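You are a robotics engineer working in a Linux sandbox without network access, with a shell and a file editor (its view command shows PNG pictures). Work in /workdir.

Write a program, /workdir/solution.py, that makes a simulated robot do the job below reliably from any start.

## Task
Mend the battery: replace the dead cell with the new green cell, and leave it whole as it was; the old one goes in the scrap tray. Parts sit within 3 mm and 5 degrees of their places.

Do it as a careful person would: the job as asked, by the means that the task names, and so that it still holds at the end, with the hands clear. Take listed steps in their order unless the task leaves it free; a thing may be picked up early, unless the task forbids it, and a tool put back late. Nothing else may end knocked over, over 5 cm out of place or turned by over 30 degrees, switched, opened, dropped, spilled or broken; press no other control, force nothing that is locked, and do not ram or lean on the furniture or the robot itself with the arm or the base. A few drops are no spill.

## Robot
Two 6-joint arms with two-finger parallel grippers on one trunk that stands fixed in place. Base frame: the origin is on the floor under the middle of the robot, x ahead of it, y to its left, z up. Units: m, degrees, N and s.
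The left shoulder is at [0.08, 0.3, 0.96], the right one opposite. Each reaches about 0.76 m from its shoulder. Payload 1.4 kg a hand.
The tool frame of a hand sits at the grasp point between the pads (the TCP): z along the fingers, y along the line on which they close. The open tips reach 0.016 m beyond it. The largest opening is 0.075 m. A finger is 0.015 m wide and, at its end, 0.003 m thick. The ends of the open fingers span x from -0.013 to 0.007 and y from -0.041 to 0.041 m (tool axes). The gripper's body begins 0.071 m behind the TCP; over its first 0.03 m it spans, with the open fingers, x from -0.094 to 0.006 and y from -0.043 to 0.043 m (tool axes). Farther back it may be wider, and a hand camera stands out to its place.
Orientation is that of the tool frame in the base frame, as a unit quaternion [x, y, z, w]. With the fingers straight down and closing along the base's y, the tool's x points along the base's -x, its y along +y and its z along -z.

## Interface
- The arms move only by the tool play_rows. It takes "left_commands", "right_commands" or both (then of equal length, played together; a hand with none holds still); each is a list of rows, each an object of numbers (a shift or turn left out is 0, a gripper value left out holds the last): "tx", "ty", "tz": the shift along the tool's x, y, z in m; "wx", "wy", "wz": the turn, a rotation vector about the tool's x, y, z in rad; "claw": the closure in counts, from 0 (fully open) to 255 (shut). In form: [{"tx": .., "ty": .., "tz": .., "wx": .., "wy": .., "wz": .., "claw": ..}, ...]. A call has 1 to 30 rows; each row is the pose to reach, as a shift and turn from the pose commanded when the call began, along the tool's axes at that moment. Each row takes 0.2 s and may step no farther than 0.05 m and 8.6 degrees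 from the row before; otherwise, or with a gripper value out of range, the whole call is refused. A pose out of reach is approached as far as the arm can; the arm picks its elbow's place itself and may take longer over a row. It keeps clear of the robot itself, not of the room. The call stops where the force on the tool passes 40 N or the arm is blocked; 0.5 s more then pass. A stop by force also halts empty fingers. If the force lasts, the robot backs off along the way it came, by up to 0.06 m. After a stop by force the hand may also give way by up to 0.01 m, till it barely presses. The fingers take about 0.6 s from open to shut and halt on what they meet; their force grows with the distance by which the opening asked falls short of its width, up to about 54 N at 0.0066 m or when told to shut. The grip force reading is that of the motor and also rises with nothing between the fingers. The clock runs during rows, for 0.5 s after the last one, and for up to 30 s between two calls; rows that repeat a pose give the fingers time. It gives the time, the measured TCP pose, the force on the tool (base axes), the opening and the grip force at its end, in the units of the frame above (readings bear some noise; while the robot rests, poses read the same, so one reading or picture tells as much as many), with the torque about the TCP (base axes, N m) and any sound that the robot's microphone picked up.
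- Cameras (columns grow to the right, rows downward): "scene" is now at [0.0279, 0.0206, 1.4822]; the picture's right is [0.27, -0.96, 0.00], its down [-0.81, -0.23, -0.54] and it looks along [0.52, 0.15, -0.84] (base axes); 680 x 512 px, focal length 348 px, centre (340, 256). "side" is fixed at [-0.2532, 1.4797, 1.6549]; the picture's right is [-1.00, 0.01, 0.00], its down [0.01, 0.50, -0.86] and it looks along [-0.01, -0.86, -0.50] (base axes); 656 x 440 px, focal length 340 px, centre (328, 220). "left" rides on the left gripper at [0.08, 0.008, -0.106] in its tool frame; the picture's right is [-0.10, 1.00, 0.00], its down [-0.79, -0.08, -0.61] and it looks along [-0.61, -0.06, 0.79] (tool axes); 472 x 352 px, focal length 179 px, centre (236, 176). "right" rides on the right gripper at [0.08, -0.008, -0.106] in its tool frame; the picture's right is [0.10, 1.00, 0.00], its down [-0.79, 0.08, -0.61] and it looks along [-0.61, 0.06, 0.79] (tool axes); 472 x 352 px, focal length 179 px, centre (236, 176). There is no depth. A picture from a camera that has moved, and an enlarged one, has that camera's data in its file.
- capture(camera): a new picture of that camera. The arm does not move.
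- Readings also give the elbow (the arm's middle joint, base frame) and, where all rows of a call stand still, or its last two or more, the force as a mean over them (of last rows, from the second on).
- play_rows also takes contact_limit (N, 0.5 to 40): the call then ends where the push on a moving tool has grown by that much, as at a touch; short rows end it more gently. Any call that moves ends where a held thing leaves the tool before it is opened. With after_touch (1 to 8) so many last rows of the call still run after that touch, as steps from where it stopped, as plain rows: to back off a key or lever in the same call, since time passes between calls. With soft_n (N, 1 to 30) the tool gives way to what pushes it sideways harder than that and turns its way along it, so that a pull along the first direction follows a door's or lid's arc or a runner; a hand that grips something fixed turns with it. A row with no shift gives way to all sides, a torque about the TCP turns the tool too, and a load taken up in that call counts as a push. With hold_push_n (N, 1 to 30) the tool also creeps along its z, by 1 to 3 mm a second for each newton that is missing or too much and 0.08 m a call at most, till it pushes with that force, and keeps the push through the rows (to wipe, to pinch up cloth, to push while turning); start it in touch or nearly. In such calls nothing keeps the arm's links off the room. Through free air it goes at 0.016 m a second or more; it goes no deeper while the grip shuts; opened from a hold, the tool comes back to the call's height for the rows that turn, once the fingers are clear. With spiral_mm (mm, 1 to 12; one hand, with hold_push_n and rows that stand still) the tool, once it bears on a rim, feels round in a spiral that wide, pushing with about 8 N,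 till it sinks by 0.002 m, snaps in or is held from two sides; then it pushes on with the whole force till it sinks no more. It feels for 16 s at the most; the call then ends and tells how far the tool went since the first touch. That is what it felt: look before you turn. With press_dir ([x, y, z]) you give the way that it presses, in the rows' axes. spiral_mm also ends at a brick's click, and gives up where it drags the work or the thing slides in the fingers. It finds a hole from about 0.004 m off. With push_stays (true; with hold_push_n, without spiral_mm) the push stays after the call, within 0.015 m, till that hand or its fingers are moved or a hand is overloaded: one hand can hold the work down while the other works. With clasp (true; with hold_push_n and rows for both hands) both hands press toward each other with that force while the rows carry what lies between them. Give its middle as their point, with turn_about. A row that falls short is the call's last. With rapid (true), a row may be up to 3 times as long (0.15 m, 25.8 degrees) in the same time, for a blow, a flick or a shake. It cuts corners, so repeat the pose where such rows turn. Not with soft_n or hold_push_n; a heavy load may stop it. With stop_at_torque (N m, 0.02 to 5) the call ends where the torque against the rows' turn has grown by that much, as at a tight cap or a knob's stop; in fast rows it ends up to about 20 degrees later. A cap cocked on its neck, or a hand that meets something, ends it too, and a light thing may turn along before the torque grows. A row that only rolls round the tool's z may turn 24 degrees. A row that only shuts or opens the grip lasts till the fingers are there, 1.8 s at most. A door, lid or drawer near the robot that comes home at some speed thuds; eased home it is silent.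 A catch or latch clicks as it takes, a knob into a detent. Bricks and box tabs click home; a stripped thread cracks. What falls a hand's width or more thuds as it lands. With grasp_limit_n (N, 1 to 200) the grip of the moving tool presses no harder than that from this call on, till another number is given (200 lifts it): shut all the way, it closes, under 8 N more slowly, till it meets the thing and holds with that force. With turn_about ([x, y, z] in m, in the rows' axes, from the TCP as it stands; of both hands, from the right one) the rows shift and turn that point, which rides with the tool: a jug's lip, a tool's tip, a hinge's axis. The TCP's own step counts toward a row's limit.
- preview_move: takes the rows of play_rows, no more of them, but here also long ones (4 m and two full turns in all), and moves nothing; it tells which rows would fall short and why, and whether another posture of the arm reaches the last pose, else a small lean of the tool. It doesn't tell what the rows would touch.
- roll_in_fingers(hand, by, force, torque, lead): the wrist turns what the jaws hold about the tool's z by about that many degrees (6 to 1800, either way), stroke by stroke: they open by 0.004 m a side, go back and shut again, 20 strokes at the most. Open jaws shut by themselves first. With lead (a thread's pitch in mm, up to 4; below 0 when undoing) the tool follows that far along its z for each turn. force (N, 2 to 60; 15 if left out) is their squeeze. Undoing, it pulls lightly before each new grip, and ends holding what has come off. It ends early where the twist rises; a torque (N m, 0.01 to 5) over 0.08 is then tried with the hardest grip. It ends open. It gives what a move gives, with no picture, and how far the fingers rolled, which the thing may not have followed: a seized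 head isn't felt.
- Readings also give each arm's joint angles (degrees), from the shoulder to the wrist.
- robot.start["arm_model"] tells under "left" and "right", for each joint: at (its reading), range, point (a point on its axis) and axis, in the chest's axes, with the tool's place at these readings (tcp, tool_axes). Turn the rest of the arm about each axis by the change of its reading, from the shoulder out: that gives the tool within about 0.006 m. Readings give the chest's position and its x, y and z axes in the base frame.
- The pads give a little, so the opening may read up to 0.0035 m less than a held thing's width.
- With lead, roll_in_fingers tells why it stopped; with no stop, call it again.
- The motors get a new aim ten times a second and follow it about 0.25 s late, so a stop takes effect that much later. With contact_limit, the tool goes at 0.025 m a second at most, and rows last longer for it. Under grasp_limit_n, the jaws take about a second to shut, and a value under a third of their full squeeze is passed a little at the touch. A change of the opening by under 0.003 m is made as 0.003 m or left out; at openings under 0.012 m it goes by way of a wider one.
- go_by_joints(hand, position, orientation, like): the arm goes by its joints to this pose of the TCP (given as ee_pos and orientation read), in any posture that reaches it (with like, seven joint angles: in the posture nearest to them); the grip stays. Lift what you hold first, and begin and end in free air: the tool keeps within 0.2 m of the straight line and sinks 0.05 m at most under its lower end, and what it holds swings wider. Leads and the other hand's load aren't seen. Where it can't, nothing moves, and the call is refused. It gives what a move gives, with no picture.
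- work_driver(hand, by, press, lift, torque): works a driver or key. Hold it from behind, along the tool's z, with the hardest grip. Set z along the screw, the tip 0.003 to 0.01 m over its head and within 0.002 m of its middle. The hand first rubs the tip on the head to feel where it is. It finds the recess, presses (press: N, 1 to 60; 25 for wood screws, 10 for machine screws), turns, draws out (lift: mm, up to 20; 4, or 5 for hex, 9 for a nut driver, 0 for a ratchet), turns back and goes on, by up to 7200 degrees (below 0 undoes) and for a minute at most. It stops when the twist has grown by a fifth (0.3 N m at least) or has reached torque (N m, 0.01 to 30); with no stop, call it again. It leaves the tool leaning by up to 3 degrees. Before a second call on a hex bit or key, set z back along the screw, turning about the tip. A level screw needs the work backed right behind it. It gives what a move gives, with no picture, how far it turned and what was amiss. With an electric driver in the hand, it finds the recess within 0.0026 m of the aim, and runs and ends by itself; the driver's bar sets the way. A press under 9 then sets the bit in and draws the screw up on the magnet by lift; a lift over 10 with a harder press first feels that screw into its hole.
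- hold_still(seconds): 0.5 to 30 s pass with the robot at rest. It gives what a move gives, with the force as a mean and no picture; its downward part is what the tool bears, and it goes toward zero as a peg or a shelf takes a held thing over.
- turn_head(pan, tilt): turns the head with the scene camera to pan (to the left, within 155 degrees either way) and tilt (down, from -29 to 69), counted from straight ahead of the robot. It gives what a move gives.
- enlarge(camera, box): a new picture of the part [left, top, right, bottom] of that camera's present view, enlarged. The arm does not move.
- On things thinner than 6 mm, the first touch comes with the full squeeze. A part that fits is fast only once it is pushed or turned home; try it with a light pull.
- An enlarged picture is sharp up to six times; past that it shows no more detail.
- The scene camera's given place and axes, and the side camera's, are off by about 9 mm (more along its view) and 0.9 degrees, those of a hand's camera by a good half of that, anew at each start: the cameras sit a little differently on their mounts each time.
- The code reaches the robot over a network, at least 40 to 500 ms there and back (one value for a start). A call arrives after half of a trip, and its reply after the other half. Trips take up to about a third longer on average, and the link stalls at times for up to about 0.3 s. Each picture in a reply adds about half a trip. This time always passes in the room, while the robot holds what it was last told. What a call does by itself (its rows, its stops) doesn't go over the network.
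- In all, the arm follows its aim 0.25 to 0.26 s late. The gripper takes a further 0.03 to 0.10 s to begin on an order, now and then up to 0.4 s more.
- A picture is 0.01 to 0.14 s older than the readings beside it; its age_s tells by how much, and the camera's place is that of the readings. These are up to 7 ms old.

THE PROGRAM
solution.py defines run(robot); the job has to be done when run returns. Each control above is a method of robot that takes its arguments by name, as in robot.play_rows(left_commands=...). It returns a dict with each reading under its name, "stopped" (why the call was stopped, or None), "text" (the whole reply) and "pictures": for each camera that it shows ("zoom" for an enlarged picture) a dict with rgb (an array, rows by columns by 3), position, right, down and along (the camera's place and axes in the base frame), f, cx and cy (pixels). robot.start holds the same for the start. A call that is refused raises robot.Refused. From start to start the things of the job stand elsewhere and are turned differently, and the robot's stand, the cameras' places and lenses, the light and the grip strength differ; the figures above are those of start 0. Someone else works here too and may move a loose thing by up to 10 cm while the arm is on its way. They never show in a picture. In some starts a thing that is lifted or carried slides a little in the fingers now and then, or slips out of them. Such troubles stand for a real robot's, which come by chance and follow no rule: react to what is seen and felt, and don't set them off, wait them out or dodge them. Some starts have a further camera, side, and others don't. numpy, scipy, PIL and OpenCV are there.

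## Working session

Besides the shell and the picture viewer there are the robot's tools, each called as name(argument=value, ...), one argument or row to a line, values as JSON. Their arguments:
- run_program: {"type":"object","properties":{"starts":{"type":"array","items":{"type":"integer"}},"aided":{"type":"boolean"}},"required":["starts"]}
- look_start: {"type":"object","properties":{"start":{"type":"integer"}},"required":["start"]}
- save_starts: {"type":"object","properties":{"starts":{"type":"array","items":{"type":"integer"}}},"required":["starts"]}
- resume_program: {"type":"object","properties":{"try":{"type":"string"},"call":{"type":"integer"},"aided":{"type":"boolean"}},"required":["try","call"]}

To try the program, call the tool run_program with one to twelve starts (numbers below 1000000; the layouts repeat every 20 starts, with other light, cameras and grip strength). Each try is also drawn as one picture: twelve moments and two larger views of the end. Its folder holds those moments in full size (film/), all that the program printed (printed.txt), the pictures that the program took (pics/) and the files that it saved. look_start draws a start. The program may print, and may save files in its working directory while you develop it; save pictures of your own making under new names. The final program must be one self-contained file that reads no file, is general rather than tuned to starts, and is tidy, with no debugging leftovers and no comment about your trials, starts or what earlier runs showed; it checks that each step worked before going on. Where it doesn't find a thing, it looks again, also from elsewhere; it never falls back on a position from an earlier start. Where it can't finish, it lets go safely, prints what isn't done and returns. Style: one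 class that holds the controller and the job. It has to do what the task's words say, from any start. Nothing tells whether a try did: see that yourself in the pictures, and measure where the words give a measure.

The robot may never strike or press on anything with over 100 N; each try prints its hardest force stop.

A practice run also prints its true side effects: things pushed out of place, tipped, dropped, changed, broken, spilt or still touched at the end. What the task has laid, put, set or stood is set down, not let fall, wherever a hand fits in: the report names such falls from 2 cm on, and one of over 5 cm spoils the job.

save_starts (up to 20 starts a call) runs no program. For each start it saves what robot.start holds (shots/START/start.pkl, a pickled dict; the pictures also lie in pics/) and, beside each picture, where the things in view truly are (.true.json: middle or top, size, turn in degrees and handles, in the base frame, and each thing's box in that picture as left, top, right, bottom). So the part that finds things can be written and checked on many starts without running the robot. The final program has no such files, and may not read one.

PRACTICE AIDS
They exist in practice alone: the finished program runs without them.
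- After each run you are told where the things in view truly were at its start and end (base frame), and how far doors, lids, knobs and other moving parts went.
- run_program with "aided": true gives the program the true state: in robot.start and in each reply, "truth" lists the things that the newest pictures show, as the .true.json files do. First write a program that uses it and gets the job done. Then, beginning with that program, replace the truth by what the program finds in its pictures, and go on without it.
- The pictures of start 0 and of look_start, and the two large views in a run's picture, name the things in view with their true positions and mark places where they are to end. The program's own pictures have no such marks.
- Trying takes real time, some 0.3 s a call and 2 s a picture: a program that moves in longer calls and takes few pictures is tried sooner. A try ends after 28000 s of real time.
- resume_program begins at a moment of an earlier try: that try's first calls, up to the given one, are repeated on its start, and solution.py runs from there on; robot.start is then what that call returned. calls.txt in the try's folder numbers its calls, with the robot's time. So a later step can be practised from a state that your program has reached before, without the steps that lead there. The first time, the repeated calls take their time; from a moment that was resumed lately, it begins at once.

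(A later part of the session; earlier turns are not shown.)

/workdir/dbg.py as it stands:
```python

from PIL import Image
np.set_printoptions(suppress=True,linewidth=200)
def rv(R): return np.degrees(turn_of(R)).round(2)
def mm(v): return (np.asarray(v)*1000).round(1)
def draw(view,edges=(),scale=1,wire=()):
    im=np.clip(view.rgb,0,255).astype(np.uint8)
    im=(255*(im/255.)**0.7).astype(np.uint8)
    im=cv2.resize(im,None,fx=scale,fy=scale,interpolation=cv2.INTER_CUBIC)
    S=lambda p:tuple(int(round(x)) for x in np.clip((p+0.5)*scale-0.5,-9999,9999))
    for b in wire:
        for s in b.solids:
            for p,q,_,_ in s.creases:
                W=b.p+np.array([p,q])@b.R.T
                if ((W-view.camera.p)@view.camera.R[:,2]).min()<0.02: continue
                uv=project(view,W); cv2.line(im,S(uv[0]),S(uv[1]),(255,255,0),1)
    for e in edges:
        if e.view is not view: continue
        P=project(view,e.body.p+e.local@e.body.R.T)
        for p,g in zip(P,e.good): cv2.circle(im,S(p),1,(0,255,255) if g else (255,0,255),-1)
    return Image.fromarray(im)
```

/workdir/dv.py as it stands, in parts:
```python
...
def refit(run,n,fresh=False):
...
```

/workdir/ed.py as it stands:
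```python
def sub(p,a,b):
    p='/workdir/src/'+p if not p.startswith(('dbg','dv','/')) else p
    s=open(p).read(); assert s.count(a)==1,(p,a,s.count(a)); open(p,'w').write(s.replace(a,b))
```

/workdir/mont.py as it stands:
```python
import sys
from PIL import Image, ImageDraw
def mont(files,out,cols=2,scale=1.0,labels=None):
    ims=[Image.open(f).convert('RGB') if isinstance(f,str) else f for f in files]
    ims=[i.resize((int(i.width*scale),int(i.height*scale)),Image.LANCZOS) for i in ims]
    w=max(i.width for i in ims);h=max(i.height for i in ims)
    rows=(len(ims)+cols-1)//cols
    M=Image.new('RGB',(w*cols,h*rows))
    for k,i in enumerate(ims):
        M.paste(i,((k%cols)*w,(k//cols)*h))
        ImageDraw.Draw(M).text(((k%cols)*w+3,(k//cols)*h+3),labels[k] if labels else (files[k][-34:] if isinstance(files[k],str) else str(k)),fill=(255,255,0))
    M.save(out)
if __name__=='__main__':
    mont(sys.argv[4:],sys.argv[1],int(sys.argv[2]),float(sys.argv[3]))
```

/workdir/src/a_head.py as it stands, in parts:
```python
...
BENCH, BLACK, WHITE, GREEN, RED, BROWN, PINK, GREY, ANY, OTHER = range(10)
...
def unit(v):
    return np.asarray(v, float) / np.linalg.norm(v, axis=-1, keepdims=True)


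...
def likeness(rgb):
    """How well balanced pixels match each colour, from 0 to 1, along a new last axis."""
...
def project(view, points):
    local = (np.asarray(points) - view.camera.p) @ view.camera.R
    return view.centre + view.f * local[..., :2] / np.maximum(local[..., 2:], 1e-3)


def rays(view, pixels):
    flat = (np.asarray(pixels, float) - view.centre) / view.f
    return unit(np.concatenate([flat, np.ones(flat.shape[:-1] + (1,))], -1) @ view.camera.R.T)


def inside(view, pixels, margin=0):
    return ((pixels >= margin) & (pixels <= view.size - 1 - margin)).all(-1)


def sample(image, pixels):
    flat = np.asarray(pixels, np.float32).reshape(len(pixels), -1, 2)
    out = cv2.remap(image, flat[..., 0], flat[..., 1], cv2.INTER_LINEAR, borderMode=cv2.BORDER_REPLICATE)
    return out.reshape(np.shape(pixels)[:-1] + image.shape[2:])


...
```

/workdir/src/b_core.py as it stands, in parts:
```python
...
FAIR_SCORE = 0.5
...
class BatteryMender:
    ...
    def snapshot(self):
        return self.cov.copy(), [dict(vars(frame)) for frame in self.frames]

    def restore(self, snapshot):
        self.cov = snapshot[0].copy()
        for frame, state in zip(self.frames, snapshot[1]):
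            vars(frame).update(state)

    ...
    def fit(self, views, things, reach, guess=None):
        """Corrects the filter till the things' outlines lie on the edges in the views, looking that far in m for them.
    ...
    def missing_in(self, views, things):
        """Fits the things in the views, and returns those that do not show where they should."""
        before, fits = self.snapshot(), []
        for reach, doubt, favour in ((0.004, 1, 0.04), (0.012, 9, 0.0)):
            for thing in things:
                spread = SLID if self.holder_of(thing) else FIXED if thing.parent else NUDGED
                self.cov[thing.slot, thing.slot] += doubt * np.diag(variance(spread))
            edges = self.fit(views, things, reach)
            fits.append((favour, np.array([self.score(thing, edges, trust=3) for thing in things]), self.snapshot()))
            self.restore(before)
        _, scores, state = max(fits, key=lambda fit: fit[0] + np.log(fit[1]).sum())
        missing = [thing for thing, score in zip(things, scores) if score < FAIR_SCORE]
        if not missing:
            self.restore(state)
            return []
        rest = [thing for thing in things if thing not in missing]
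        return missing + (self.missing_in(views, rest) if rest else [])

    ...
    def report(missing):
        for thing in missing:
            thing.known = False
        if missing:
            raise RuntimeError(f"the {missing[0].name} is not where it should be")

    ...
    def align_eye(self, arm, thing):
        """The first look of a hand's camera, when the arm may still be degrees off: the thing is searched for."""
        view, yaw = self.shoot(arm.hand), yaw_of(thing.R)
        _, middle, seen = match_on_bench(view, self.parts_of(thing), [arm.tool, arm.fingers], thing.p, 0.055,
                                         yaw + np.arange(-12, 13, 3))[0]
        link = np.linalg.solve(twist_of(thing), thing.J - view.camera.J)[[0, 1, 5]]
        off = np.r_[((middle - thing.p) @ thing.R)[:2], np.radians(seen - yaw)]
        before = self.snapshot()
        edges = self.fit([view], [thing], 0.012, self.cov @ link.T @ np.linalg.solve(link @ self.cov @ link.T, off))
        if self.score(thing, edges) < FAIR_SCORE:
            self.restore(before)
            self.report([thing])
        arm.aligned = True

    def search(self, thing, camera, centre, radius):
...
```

```bash
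cd /workdir && python - <<'E'
from ed import sub
sub('b_core.py',"""        before = self.snapshot()
        edges = self.fit([view], [thing], 0.012, self.cov @ link.T @ np.linalg.solve(link @ self.cov @ link.T, off))
        if self.score(thing, edges) < FAIR_SCORE:
            self.restore(before)
            self.report([thing])
        arm.aligned = True
""","""        before, fits = self.snapshot(), []
        guess = self.cov @ link.T @ np.linalg.solve(link @ self.cov @ link.T, off)
        for share, reach in product((1, 0), (0.012, 0.025)):
            fits.append((self.score(thing, self.fit([view], [thing], reach, share * guess)), self.snapshot()))
            self.restore(before)
        score, state = max(fits, key=lambda fit: fit[0])
        self.report([thing] if score < FAIR_SCORE else [])
        self.restore(state)
        arm.aligned = True
""")
E
sed -n 20,110p runs/020_start14/log.txt | cut -c1-200
```

```text
[22 18.8]   fit7 r12 scrap tray:0.23(27/118,4/46)
[22 18.8] find new cell
[24 18.8]   fit8 r12 new cell:0.68(69/96,21/48)
[25 18.8]   fit9 r12 new cell:0.52(60/98,10/39)
[26 18.8]   fit10 r12 new cell:0.36(15/57,6/40)
[27 18.8]   fit11 r12 new cell:0.16(29/145,1/69)
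[30 18.8] == step done True
[30 18.8]    state [('battery', [383.4, 320.4, 740.0], -32.5), ('new cell', [207.5, 308.4, 748.6], -138.5), ('scrap tray', [543.7, 152.7, 740.0], 46.4)]
[30 18.8] plan new cell left lean 7 flip -> [350.  162.  749.2] -135 tilt 0 True 32.7s
[30 18.8] clasp new cell
[31 53.6]        play left 2 [] p [219.1 442.4 970.4] F [0.5, 0.8, 0.6] w 0.0324
[32 56.5]        play left 11 [] p [208.7 307.9 908.9] F [0.3, 0.7, -0.5] w 0.0324
[33 57.9]        play left 4 [] p [207.9 309.8 821.1] F [-0.5, -1.3, 0.8] w 0.0324
[36 57.9]   fit12 r4 new cell:0.58(84/144,33/72)
[36 57.9]   fit13 r12 new cell:0.58(84/144,33/72)
[37 59.6]        play left 2 [] p [210.  309.9 782.9] F [-0.6, -0.3, 0.9] w 0.0324
[40 59.6]   fit14 r4 new cell:0.44(71/162,25/88)
[40 59.6]   fit15 r12 new cell:0.44(71/164,25/90)
[40 59.6]    MISSING ['new cell']
[40 59.6] FAIL in clasp the new cell is not where it should be
[40 59.6] RECOVER
[41 61.8]        play left 4 [] p [209.8 309.4 821.1] F [-0.4, -0.2, -1.0] w 0.0324
[41 61.8] find new cell
[43 61.8]   fit16 r12 new cell:0.47(47/100,14/50)
[44 61.8]   fit17 r12 new cell:0.52(51/109,22/74)
[45 61.8]   fit18 r12 new cell:0.20(13/90,7/46)
[46 61.8]   fit19 r12 new cell:0.49(46/95,16/49)
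[50 61.8]   fit20 r12 new cell:0.95(196/205,122/128)
[50 61.8]    state [('battery', [383.1, 319.9, 740.0], -32.3), ('new cell', [207.4, 306.3, 748.8], -137.8), ('scrap tray', [544.1, 152.7, 740.0], 46.6)]
[50 61.8] plan new cell left lean 7 flip -> [350.  162.  749.2] -135 tilt 0 True 33.0s
[50 61.8] clasp new cell
[51 94.8]        play left 2 [] p [210.4 309.5 822.4] F [0.1, 0.3, -0.1] w 0.0324
[52 95.6]        play left 1 [] p [208.  307.  820.3] F [0.7, 0.8, 0.8] w 0.0324
[55 95.6]   fit21 r4 new cell:0.59(80/134,30/65)
[55 95.6]   fit22 r12 new cell:0.60(81/135,30/65)
[56 97.4]        play left 2 [] p [207.2 306.5 784.2] F [-0.7, -0.1, 1.0] w 0.0324
[59 97.4]   fit23 r4 new cell:0.37(58/159,18/86)
[59 97.4]   fit24 r12 new cell:0.37(58/159,18/86)
[59 97.4]    MISSING ['new cell']
[59 97.4] FAIL in clasp the new cell is not where it should be
[59 97.4] RECOVER
[60 99.5]        play left 4 [] p [207.4 305.8 823.7] F [0.1, -0.2, -0.6] w 0.0324
[60 99.5] find new cell
[62 99.5]   fit25 r12 new cell:0.49(46/93,14/44)
[63 99.5]   fit26 r12 new cell:0.54(48/98,22/65)
[64 99.5]   fit27 r12 new cell:0.07(4/142,0/69)
[65 99.5]   fit28 r12 new cell:0.47(49/113,21/70)
[65 99.5]    state [('battery', [382.9, 319.0, 740.0], -32.3), ('new cell', [217.3, 315.5, 748.1], 40.6), ('scrap tray', [543.9, 151.9, 740.0], 46.6)]
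[65 99.5] plan new cell left lean -14  -> [366.  178.  749.2] 45 tilt 0 True 36.4s
[65 99.5] clasp new cell
[66 131.9]        play left 2 [] p [208.  305.2 823.8] F [0.1, 0.4, -0.8] w 0.0324
[67 132.9]        play left 2 [] p [217.6 315.8 820.2] F [0.4, -1.0, -0.3] w 0.0324
[70 132.9]   fit29 r4 new cell:0.39(73/195,24/123)
[70 132.9]   fit30 r12 new cell:0.38(71/194,23/123)
[70 132.9]    MISSING ['new cell']
[70 132.9] FAIL in clasp the new cell is not where it should be
[70 132.9] RECOVER
[70 132.9] find new cell
[72 132.9]   fit31 r12 new cell:0.54(57/104,18/48)
[73 132.9]   fit32 r12 new cell:0.43(49/119,17/72)
[74 132.9]   fit33 r12 new cell:0.12(9/121,3/47)
[75 132.9]   fit34 r12 new cell:0.31(38/132,9/93)
[75 132.9]    state [('battery', [382.9, 319.0, 740.0], -32.3), ('new cell', [206.9, 306.3, 748.9], -138.0), ('scrap tray', [543.9, 151.8, 740.0], 46.6)]
[75 132.9] plan new cell left lean 7 flip -> [350.  162.  749.2] -135 tilt 0 True 32.9s
[75 132.9] clasp new cell
[76 166.0]        play left 2 [] p [217.8 316.3 820.3] F [-0.8, 0.3, -0.6] w 0.0324
[77 167.1]        play left 2 [] p [209.  308.  820.5] F [0.4, 0.2, 0.1] w 0.0324
[80 167.1]   fit35 r4 new cell:0.58(80/137,31/66)
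[80 167.1]   fit36 r12 new cell:0.58(80/137,31/66)
[81 169.0]        play left 2 [] p [206.9 307.  783.5] F [0.2, 0.1, 0.2] w 0.0324
[84 169.0]   fit37 r4 new cell:0.37(56/158,20/84)
[84 169.0]   fit38 r12 new cell:0.36(56/162,20/88)
[84 169.0]    MISSING ['new cell']
[84 169.0] FAIL in clasp the new cell is not where it should be
[84 169.0] RECOVER
[85 171.0]        play left 4 [] p [207.1 306.3 822.4] F [-0.3, 0.0, -1.6] w 0.0324
[85 171.0] find new cell
[87 171.0]   fit39 r12 new cell:0.48(43/90,13/43)
[88 171.0]   fit40 r12 new cell:0.54(48/97,21/64)
[89 171.0]   fit41 r12 new cell:0.50(53/118,25/78)
[90 171.0]   fit42 r12 new cell:0.54(25/39,0/5)
[90 171.0]    state [('battery', [382.9, 318.4, 740.0], -32.4), ('new cell', [216.2, 314.0, 748.5], 41.4), ('scrap tray', [543.9, 151.2, 740.0], 46.6)]
[90 171.0] plan new cell left lean -7  -> [366.  178.  749.2] 45 tilt 0 True 29.7s
[90 171.0] clasp new cell
[91 203.5]        play left 2 [] p [207.9 306.3 822.8] F [0.2, -0.1, -0.2] w 0.0324
[92 204.5]        play left 2 [] p [216.3 313.2 820.3] F [2.3, 0.7, -0.4] w 0.0324
[95 204.5]   fit43 r4 new cell:0.38(67/169,18/93)
[95 204.5]   fit44 r12 new cell:0.39(68/167,18/92)
[95 204.5]    MISSING ['new cell']
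[95 204.5] FAIL in clasp the new cell is not where it should be
[95 204.5] RECOVER
```

```bash
cd /workdir && python mont.py v/a.png 2 1.0 runs/020_start14/fit012_0.jpg runs/020_start14/fit012_1.jpg runs/020_start14/fit014_0.jpg runs/020_start14/fit014_1.jpg
```

```text
(no output)
```

View /workdir/v/a.png

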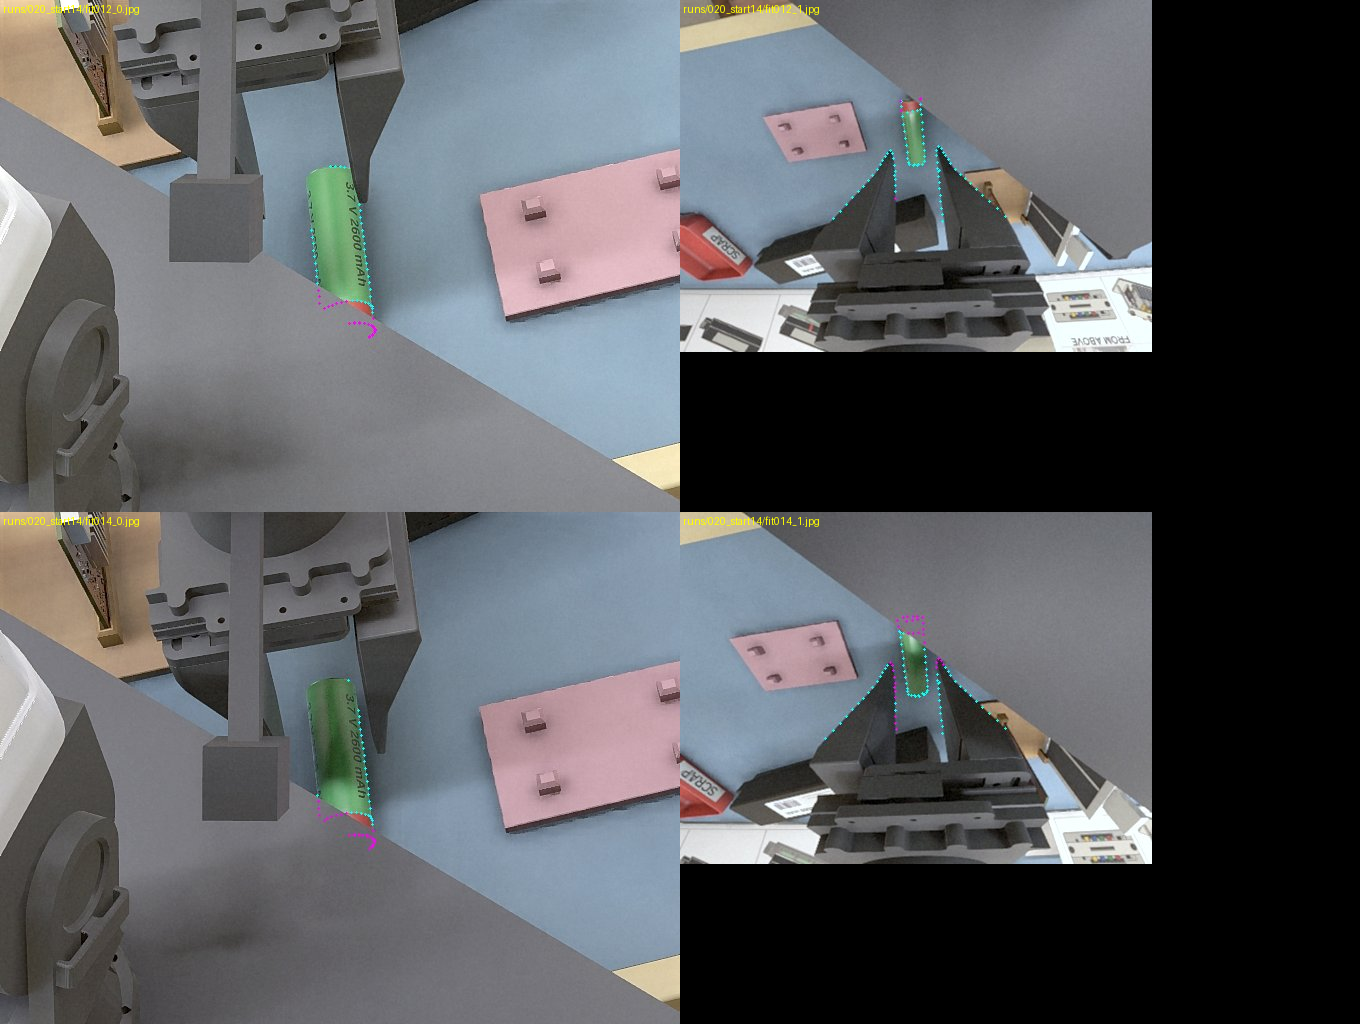

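```bash
cd /workdir && cat > t15.py <<'E'
from dv import *
lines=[]
for n in (12,14,21,23):
    m,views,things,reach,guess=refit('runs/020_start14',n)
    e=m.fit(views,things,reach)
    for v in views:
        like=likeness(cv2.blur(v.rgb,(3,3)))
        # sample edge points near the modelled plate edge
        P=np.array([(0.16,y,0.862) for y in np.linspace(0.2,0.34,57)])
        uv=project(v,P); t=unit(uv[-1]-uv[0]); nrm=np.array([t[1],-t[0]])
        q=project(v,P+[0.002,0,0])-uv
        if (q@nrm).mean()<0: nrm=-nrm
        out=[]
        for u in uv[inside(v,uv,10)]:
            off=np.arange(-10,90); s=u+off[:,None]*nrm
            b=sample(like[...,BENCH].copy(),s)
            k=np.argmax(b>0.5)
            if b.max()>0.5 and k>0 and inside(v,s[k]):
                r=rays(v,s[k]); out.append(r[0]/-r[2])
        if out:
            sl=np.median(out); print(n,'eye',mm(v.camera.p),'slope',round(sl,4),len(out),'x at z=.862',round(v.camera.p[0]+sl*(v.camera.p[2]-0.862),4)); lines.append((v.camera.p,sl))
A=np.array([[1,s] for p,s in lines]); b=np.array([p[0]+s*p[2] for p,s in lines])
print(np.linalg.lstsq(A,b,rcond=None))
E
python t15.py
```

```text
12 eye [  20.9   36.  1467.8] slope 0.2405 47 x at z=.862 0.1666
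12 eye [161.1 277.9 928.3] slope 0.1162 28 x at z=.862 0.1688
14 eye [  21.1   36.  1467.8] slope 0.2409 49 x at z=.862 0.167
14 eye [162.  278.  889.6] slope 0.3112 18 x at z=.862 0.1706
21 eye [  20.9   35.5 1467.9] slope 0.2399 46 x at z=.862 0.1663
21 eye [161.  274.9 927.6] slope 0.1137 28 x at z=.862 0.1685
23 eye [  21.    35.7 1467.9] slope 0.2404 50 x at z=.862 0.1666
23 eye [159.4 273.6 890.3] slope 0.4506 20 x at z=.862 0.1721
(array([0.16563434, 0.87293351]), array([0.0000219]), np.int32(2), array([2.91231169, 0.27562169]))
```

```bash
cd /workdir && for r in runs/020_start17 runs/020_start5 runs/020_start7 runs/019_start16 runs/019_start7; do echo == $r; grep -B3 -A4 "push_stays" $r/log.txt | cut -c1-170; done; grep -A6 -B12 "left the tool" runs/020_start17/log.txt | cut -c1-200 | head -60
```

```text
== runs/020_start17
[82 84.8]        play left 2 [] p [539.5 154.6 772.3] F [2.1, -0.1, 2.6] w 0.0493
[83 86.1]        play right 3 [] p [524.1  71.4 782.5] F [-0.4, -1.0, 0.4] w 0.0
[84 87.1]        play right 1 [] p [523.4  69.2 777.5] F [-2.6, -1.8, 1.0] w 0.0
[85 89.3]        play right 8 ['hold_push_n', 'press_dir', 'push_stays'] p [522.3  71.4 772.1] F [-4.9, -8.8, 22.9] w 0.0
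[86 91.8]        play left 8 [] p [541.8 159.9 777. ] F [5.7, 1.2, -8.0] w 0.0493
[87 91.8]    !! stopped in row 3 (right hand): the force on the tool passed its limit at 40 N (the readings are from after the stop); the commanded pose is now the measur
[87 92.9]        play left 8 [] p [542.2 161.3 780.7] F [0.2, -0.4, 0.0] w 0.0493
[87 92.9] FAIL in pull_off the left arm was stopped: stopped in row 3 (right hand): the force on the tool passed its limit at 40 N (the readings are from after the stop);
--
[121 130.7]        play left 1 [] p [542.1 211.3 785.1] F [-1.9, 0.9, 0.9] w 0.0318
[122 132.0]        play left 2 [] p [543.2 210.9 785. ] F [1.5, 0.3, 2.0] w 0.0126
[123 133.2]        play right 3 [] p [527.1  78.6 777.5] F [-0.9, -0.9, 5.0] w 0.0
[124 135.4]        play right 8 ['hold_push_n', 'press_dir', 'push_stays'] p [527.3  79.4 772.3] F [-7.0, -9.8, 21.5] w 0.0
[125 135.4]    !! None pop
[125 137.8]        play left 8 [] p [542.8 212.6 797. ] F [0.7, -0.1, -1.4] w 0.0126
[126 139.2]        play right 4 [] p [528.1  79.9 788.1] F [3.2, 1.3, -2.2] w 0.0
[127 140.1]        play right 1 [] p [528.   80.5 797. ] F [-0.3, -0.6, -0.5] w 0.0
== runs/020_start5
[90 106.9]        play left 3 [] p [518.5  61.2 772.7] F [-1.6, 0.4, 0.3] w 0.075
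[91 108.9]        play left 2 [] p [518.9  61.6 771.5] F [-0.1, -0.3, 0.3] w 0.0492
[92 110.3]        play right 3 [] p [540.  -23.7 778.5] F [-1.2, 1.1, 0.9] w 0.0
[93 112.8]        play right 8 ['hold_push_n', 'press_dir', 'push_stays'] p [537.8 -21.5 768.9] F [-1.5, -8.0, 22.8] w 0.0
[94 112.8]    !! None pop
[94 115.2]        play left 8 [] p [520.1  64.9 781.8] F [0.5, 0.0, -1.5] w 0.0492
[95 117.0]        play right 5 [] p [538.2 -20.6 785.4] F [0.5, 0.6, -0.6] w 0.0
[96 118.1]        play right 1 [] p [538.2 -20.7 793.6] F [-0.9, -0.2, -0.7] w 0.0
--
[134 170.8]        play left 2 [] p [498.8 111.3 784.7] F [-1.6, 2.0, 1.2] w 0.0129
[135 172.2]        play right 3 [] p [536.5 -14.7 778.8] F [0.3, -0.2, 0.5] w 0.0
[136 173.3]        play right 1 [] p [542.4 -12.8 777.6] F [-3.7, -0.6, 0.5] w 0.0
[137 175.7]        play right 8 ['hold_push_n', 'press_dir', 'push_stays'] p [540.5 -12.3 768.8] F [-1.7, -7.6, 22.2] w 0.0
[138 175.7]    !! None pop
[138 178.2]        play left 8 [] p [499.1 112.8 796.3] F [0.1, 0.1, -1.0] w 0.0129
[139 180.0]        play right 5 [] p [540.9 -11.5 786.8] F [-0.3, -0.1, -0.5] w 0.0
[140 181.1]        play right 1 [] p [540.5 -11.2 794.2] F [-0.5, 0.4, -0.4] w 0.0
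== runs/020_start7
[79 85.3]        play left 1 [] p [412.9 156.1 771.6] F [1.2, 0.5, 0.1] w 0.075
[80 86.6]        play left 2 [] p [413.1 156.4 771.6] F [0.7, 0.0, 0.3] w 0.0492
[81 88.0]        play right 4 [] p [399.2  72.4 778.9] F [-0.6, 0.5, 0.5] w 0.0
[82 90.3]        play right 8 ['hold_push_n', 'press_dir', 'push_stays'] p [399.1  74.7 772.4] F [-5.1, -9.5, 20.9] w 0.0
[83 90.3]    !! None pop
[83 92.6]        play left 8 [] p [413.7 160.1 783.8] F [-0.3, 3.0, -2.5] w 0.0492
[84 94.1]        play right 4 [] p [399.   74.2 795.7] F [0.5, -0.5, -0.2] w 0.0
[85 97.6]        play right 14 [] p [ 241.6 -179.2  959. ] F [1.9, 0.3, -0.2] w 0.0
--
[119 143.2]        play left 3 [] p [414.9 213.2 785.4] F [0.3, 0.0, 1.6] w 0.0322
[120 144.5]        play left 2 [] p [415.3 214.3 784.7] F [0.7, 0.0, 2.0] w 0.0126
[121 145.8]        play right 3 [] p [402.5  78.1 779.3] F [-2.1, -1.2, 0.0] w 0.0
[122 148.0]        play right 8 ['hold_push_n', 'press_dir', 'push_stays'] p [403.5  81.6 771.9] F [-6.9, -9.6, 21.9] w 0.0
[123 148.0]    !! None pop
[123 150.3]        play left 8 [] p [415.3 214.6 797.5] F [0.2, 0.2, -0.9] w 0.0126
[124 151.8]        play right 4 [] p [403.9  81.2 791.3] F [-0.3, -0.1, -1.9] w 0.0
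[125 155.5]        play right 15 [] p [ 241.5 -176.9  962.7] F [1.1, 1.0, 0.6] w 0.0
== runs/019_start16
[63 105.1]        play left 3 [] p [488.3  97.9 773.3] F [-0.2, 0.2, 0.7] w 0.0749
[64 106.6]        play left 2 [] p [488.2  98.6 772.9] F [-0.4, 0.4, 2.7] w 0.0493
[65 108.1]        play right 3 [] p [507.7  41.3 777. ] F [2.3, 1.1, -0.5] w 0.0
[66 110.6]        play right 8 ['hold_push_n', 'press_dir', 'push_stays'] p [506.6  42.8 769.9] F [-0.7, -10.5, 21.3] w 0.0
[67 110.6]    !! None pop
[67 113.1]        play left 8 [] p [489.3 100.8 782.6] F [0.8, 0.5, -2.1] w 0.0493
[68 115.0]        play right 5 [] p [504.9  46.  782.2] F [1.0, -0.4, -1.1] w 0.0
[69 116.1]        play right 1 [] p [505.1  45.8 790.8] F [-0.2, 0.5, -1.0] w 0.0
--
[99 168.5]        play left 1 [] p [450.2 172.3 784.8] F [-1.7, 0.3, -0.4] w 0.0325
[100 170.0]        play left 2 [] p [451.4 172.3 784.9] F [-1.3, -0.3, 0.2] w 0.0129
[101 171.4]        play right 3 [] p [508.6  51.9 779.3] F [-1.9, -1.1, 1.1] w 0.0
[102 174.0]        play right 8 ['hold_push_n', 'press_dir', 'push_stays'] p [507.2  55.7 770.2] F [-1.4, -9.5, 20.0] w 0.0
[103 174.0]    !! None pop
[103 176.5]        play left 8 [] p [450.3 173.6 797.4] F [-0.5, -0.3, -0.8] w 0.0129
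[104 178.4]        play right 5 [] p [505.5  55.7 782.4] F [1.6, 0.7, -1.2] w 0.0
[105 179.5]        play right 1 [] p [505.8  55.3 806.4] F [-0.1, -0.3, -0.7] w 0.0
== runs/019_start7
[84 102.5]        play left 3 [] p [415.6 110.7 773.5] F [0.4, -0.2, 0.4] w 0.075
[85 103.7]        play left 2 [] p [416.1 110.5 772.8] F [-0.7, 0.6, 1.9] w 0.0492
[86 105.0]        play right 3 [] p [405.8  51.1 777.8] F [-0.6, -0.3, 1.0] w 0.0
[87 107.2]        play right 8 ['hold_push_n', 'press_dir', 'push_stays'] p [408.3  55.9 771. ] F [-5.2, -9.2, 20.3] w 0.0
[88 107.2]    !! None pop
[88 109.5]        play left 8 [] p [415.6 114.1 785.1] F [0.8, 3.8, -2.8] w 0.0492
[89 111.0]        play right 4 [] p [406.9  54.2 791.4] F [-0.8, -0.5, -1.0] w 0.0
[90 114.5]        play right 14 [] p [ 241.  -181.7  960.2] F [0.9, -0.4, -0.3] w 0.0
--
[118 154.7]        play left 2 [] p [420.2 192.9 783.8] F [-1.4, 0.6, -0.5] w 0.0128
[119 156.0]        play right 3 [] p [410.6  61.5 778. ] F [-2.2, -1.0, 0.5] w 0.0
[120 156.8]        play right 1 [] p [407.3  60.3 775.2] F [0.7, 0.6, 0.5] w 0.0
[121 159.1]        play right 8 ['hold_push_n', 'press_dir', 'push_stays'] p [410.8  68.  771. ] F [-4.2, -9.7, 19.9] w 0.0
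[122 159.1]    !! None pop
[122 161.4]        play left 8 [] p [419.5 194.6 796.6] F [-0.2, 1.1, -1.2] w 0.0128
[123 162.8]        play right 4 [] p [409.3  65.9 784.7] F [-0.7, -0.3, -0.8] w 0.0
[124 163.7]        play right 1 [] p [409.9  66.  807.9] F [0.2, 0.5, -0.9] w 0.0
[181 206.8]   fit57 r12 new cell:0.80(163/201,69/97)
[182 208.5]        play left 2 [] p [426.2 399.7 781.9] F [0.0, 0.0, 2.2] w 0.0318
[185 208.5]   fit58 r4 new cell:0.83(146/175,66/90)
[185 208.5]   fit59 r12 new cell:0.83(146/175,65/89)
[186 210.5]        play left 3 [] p [427.4 400.  759.9] F [0.2, -0.4, 0.9] w 0.0318
[187 211.7]        play left 2 [] p [427.8 400.6 759.4] F [0.1, -0.3, 3.2] w 0.0168
[188 214.0]        play left 8 [] p [426.5 399.8 778.5] F [0.7, 1.3, -2.1] w 0.0168
[191 214.0]   fit60 r4 battery:0.29(91/201,7/97) cover:0.63(149/181,13/35) clamp strip:0.90(51/57,9/9) dead cell:0.71(34/49,15/25) new cell:0.90(98/108,52/61) scrap tray:0.81(46/56,26/26)
[191 214.0]   fit61 r12 battery:0.74(149/198,57/94) cover:0.80(160/181,21/31) clamp strip:0.90(49/54,8/8) dead cell:0.72(35/49,15/25) new cell:0.90(98/108,52/61) scrap tray:0.81(46/56,26/26)
[191 214.0]      in hand new cell [ 1.1 -0.2  1. ] [ 0.01 -0.23  0.54]
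[191 214.0] plan new cell left lean -20 flip -> [547.2 225.9 757.3] -95 tilt 0 True 0.3s
[192 216.8]        play left 2 [] p [427.  398.8 818.6] F [0.3, 0.3, -1.5] w 0.0168
[193 216.8]    !! stopped in row 10 (left hand): the held thing left the tool; the commanded pose is now the measured one None
[193 219.9]        play left 11 [] p [525.3 257.5 820.6] F [-2.6, 0.5, -0.2] w 0.0
[193 219.9] FAIL in travel the new cell slipped out of the fingers
[193 219.9] FAIL in put_in the new cell slipped out of the fingers
[193 219.9] RECOVER
[194 221.2]        play left 2 [] p [524.6 257.9 819.2] F [-0.5, 0.2, 0.2] w 0.0318
[195 223.0]        play left 6 [] p [523.7 257.7 871.6] F [0.1, -0.8, -1.0] w 0.0318
```

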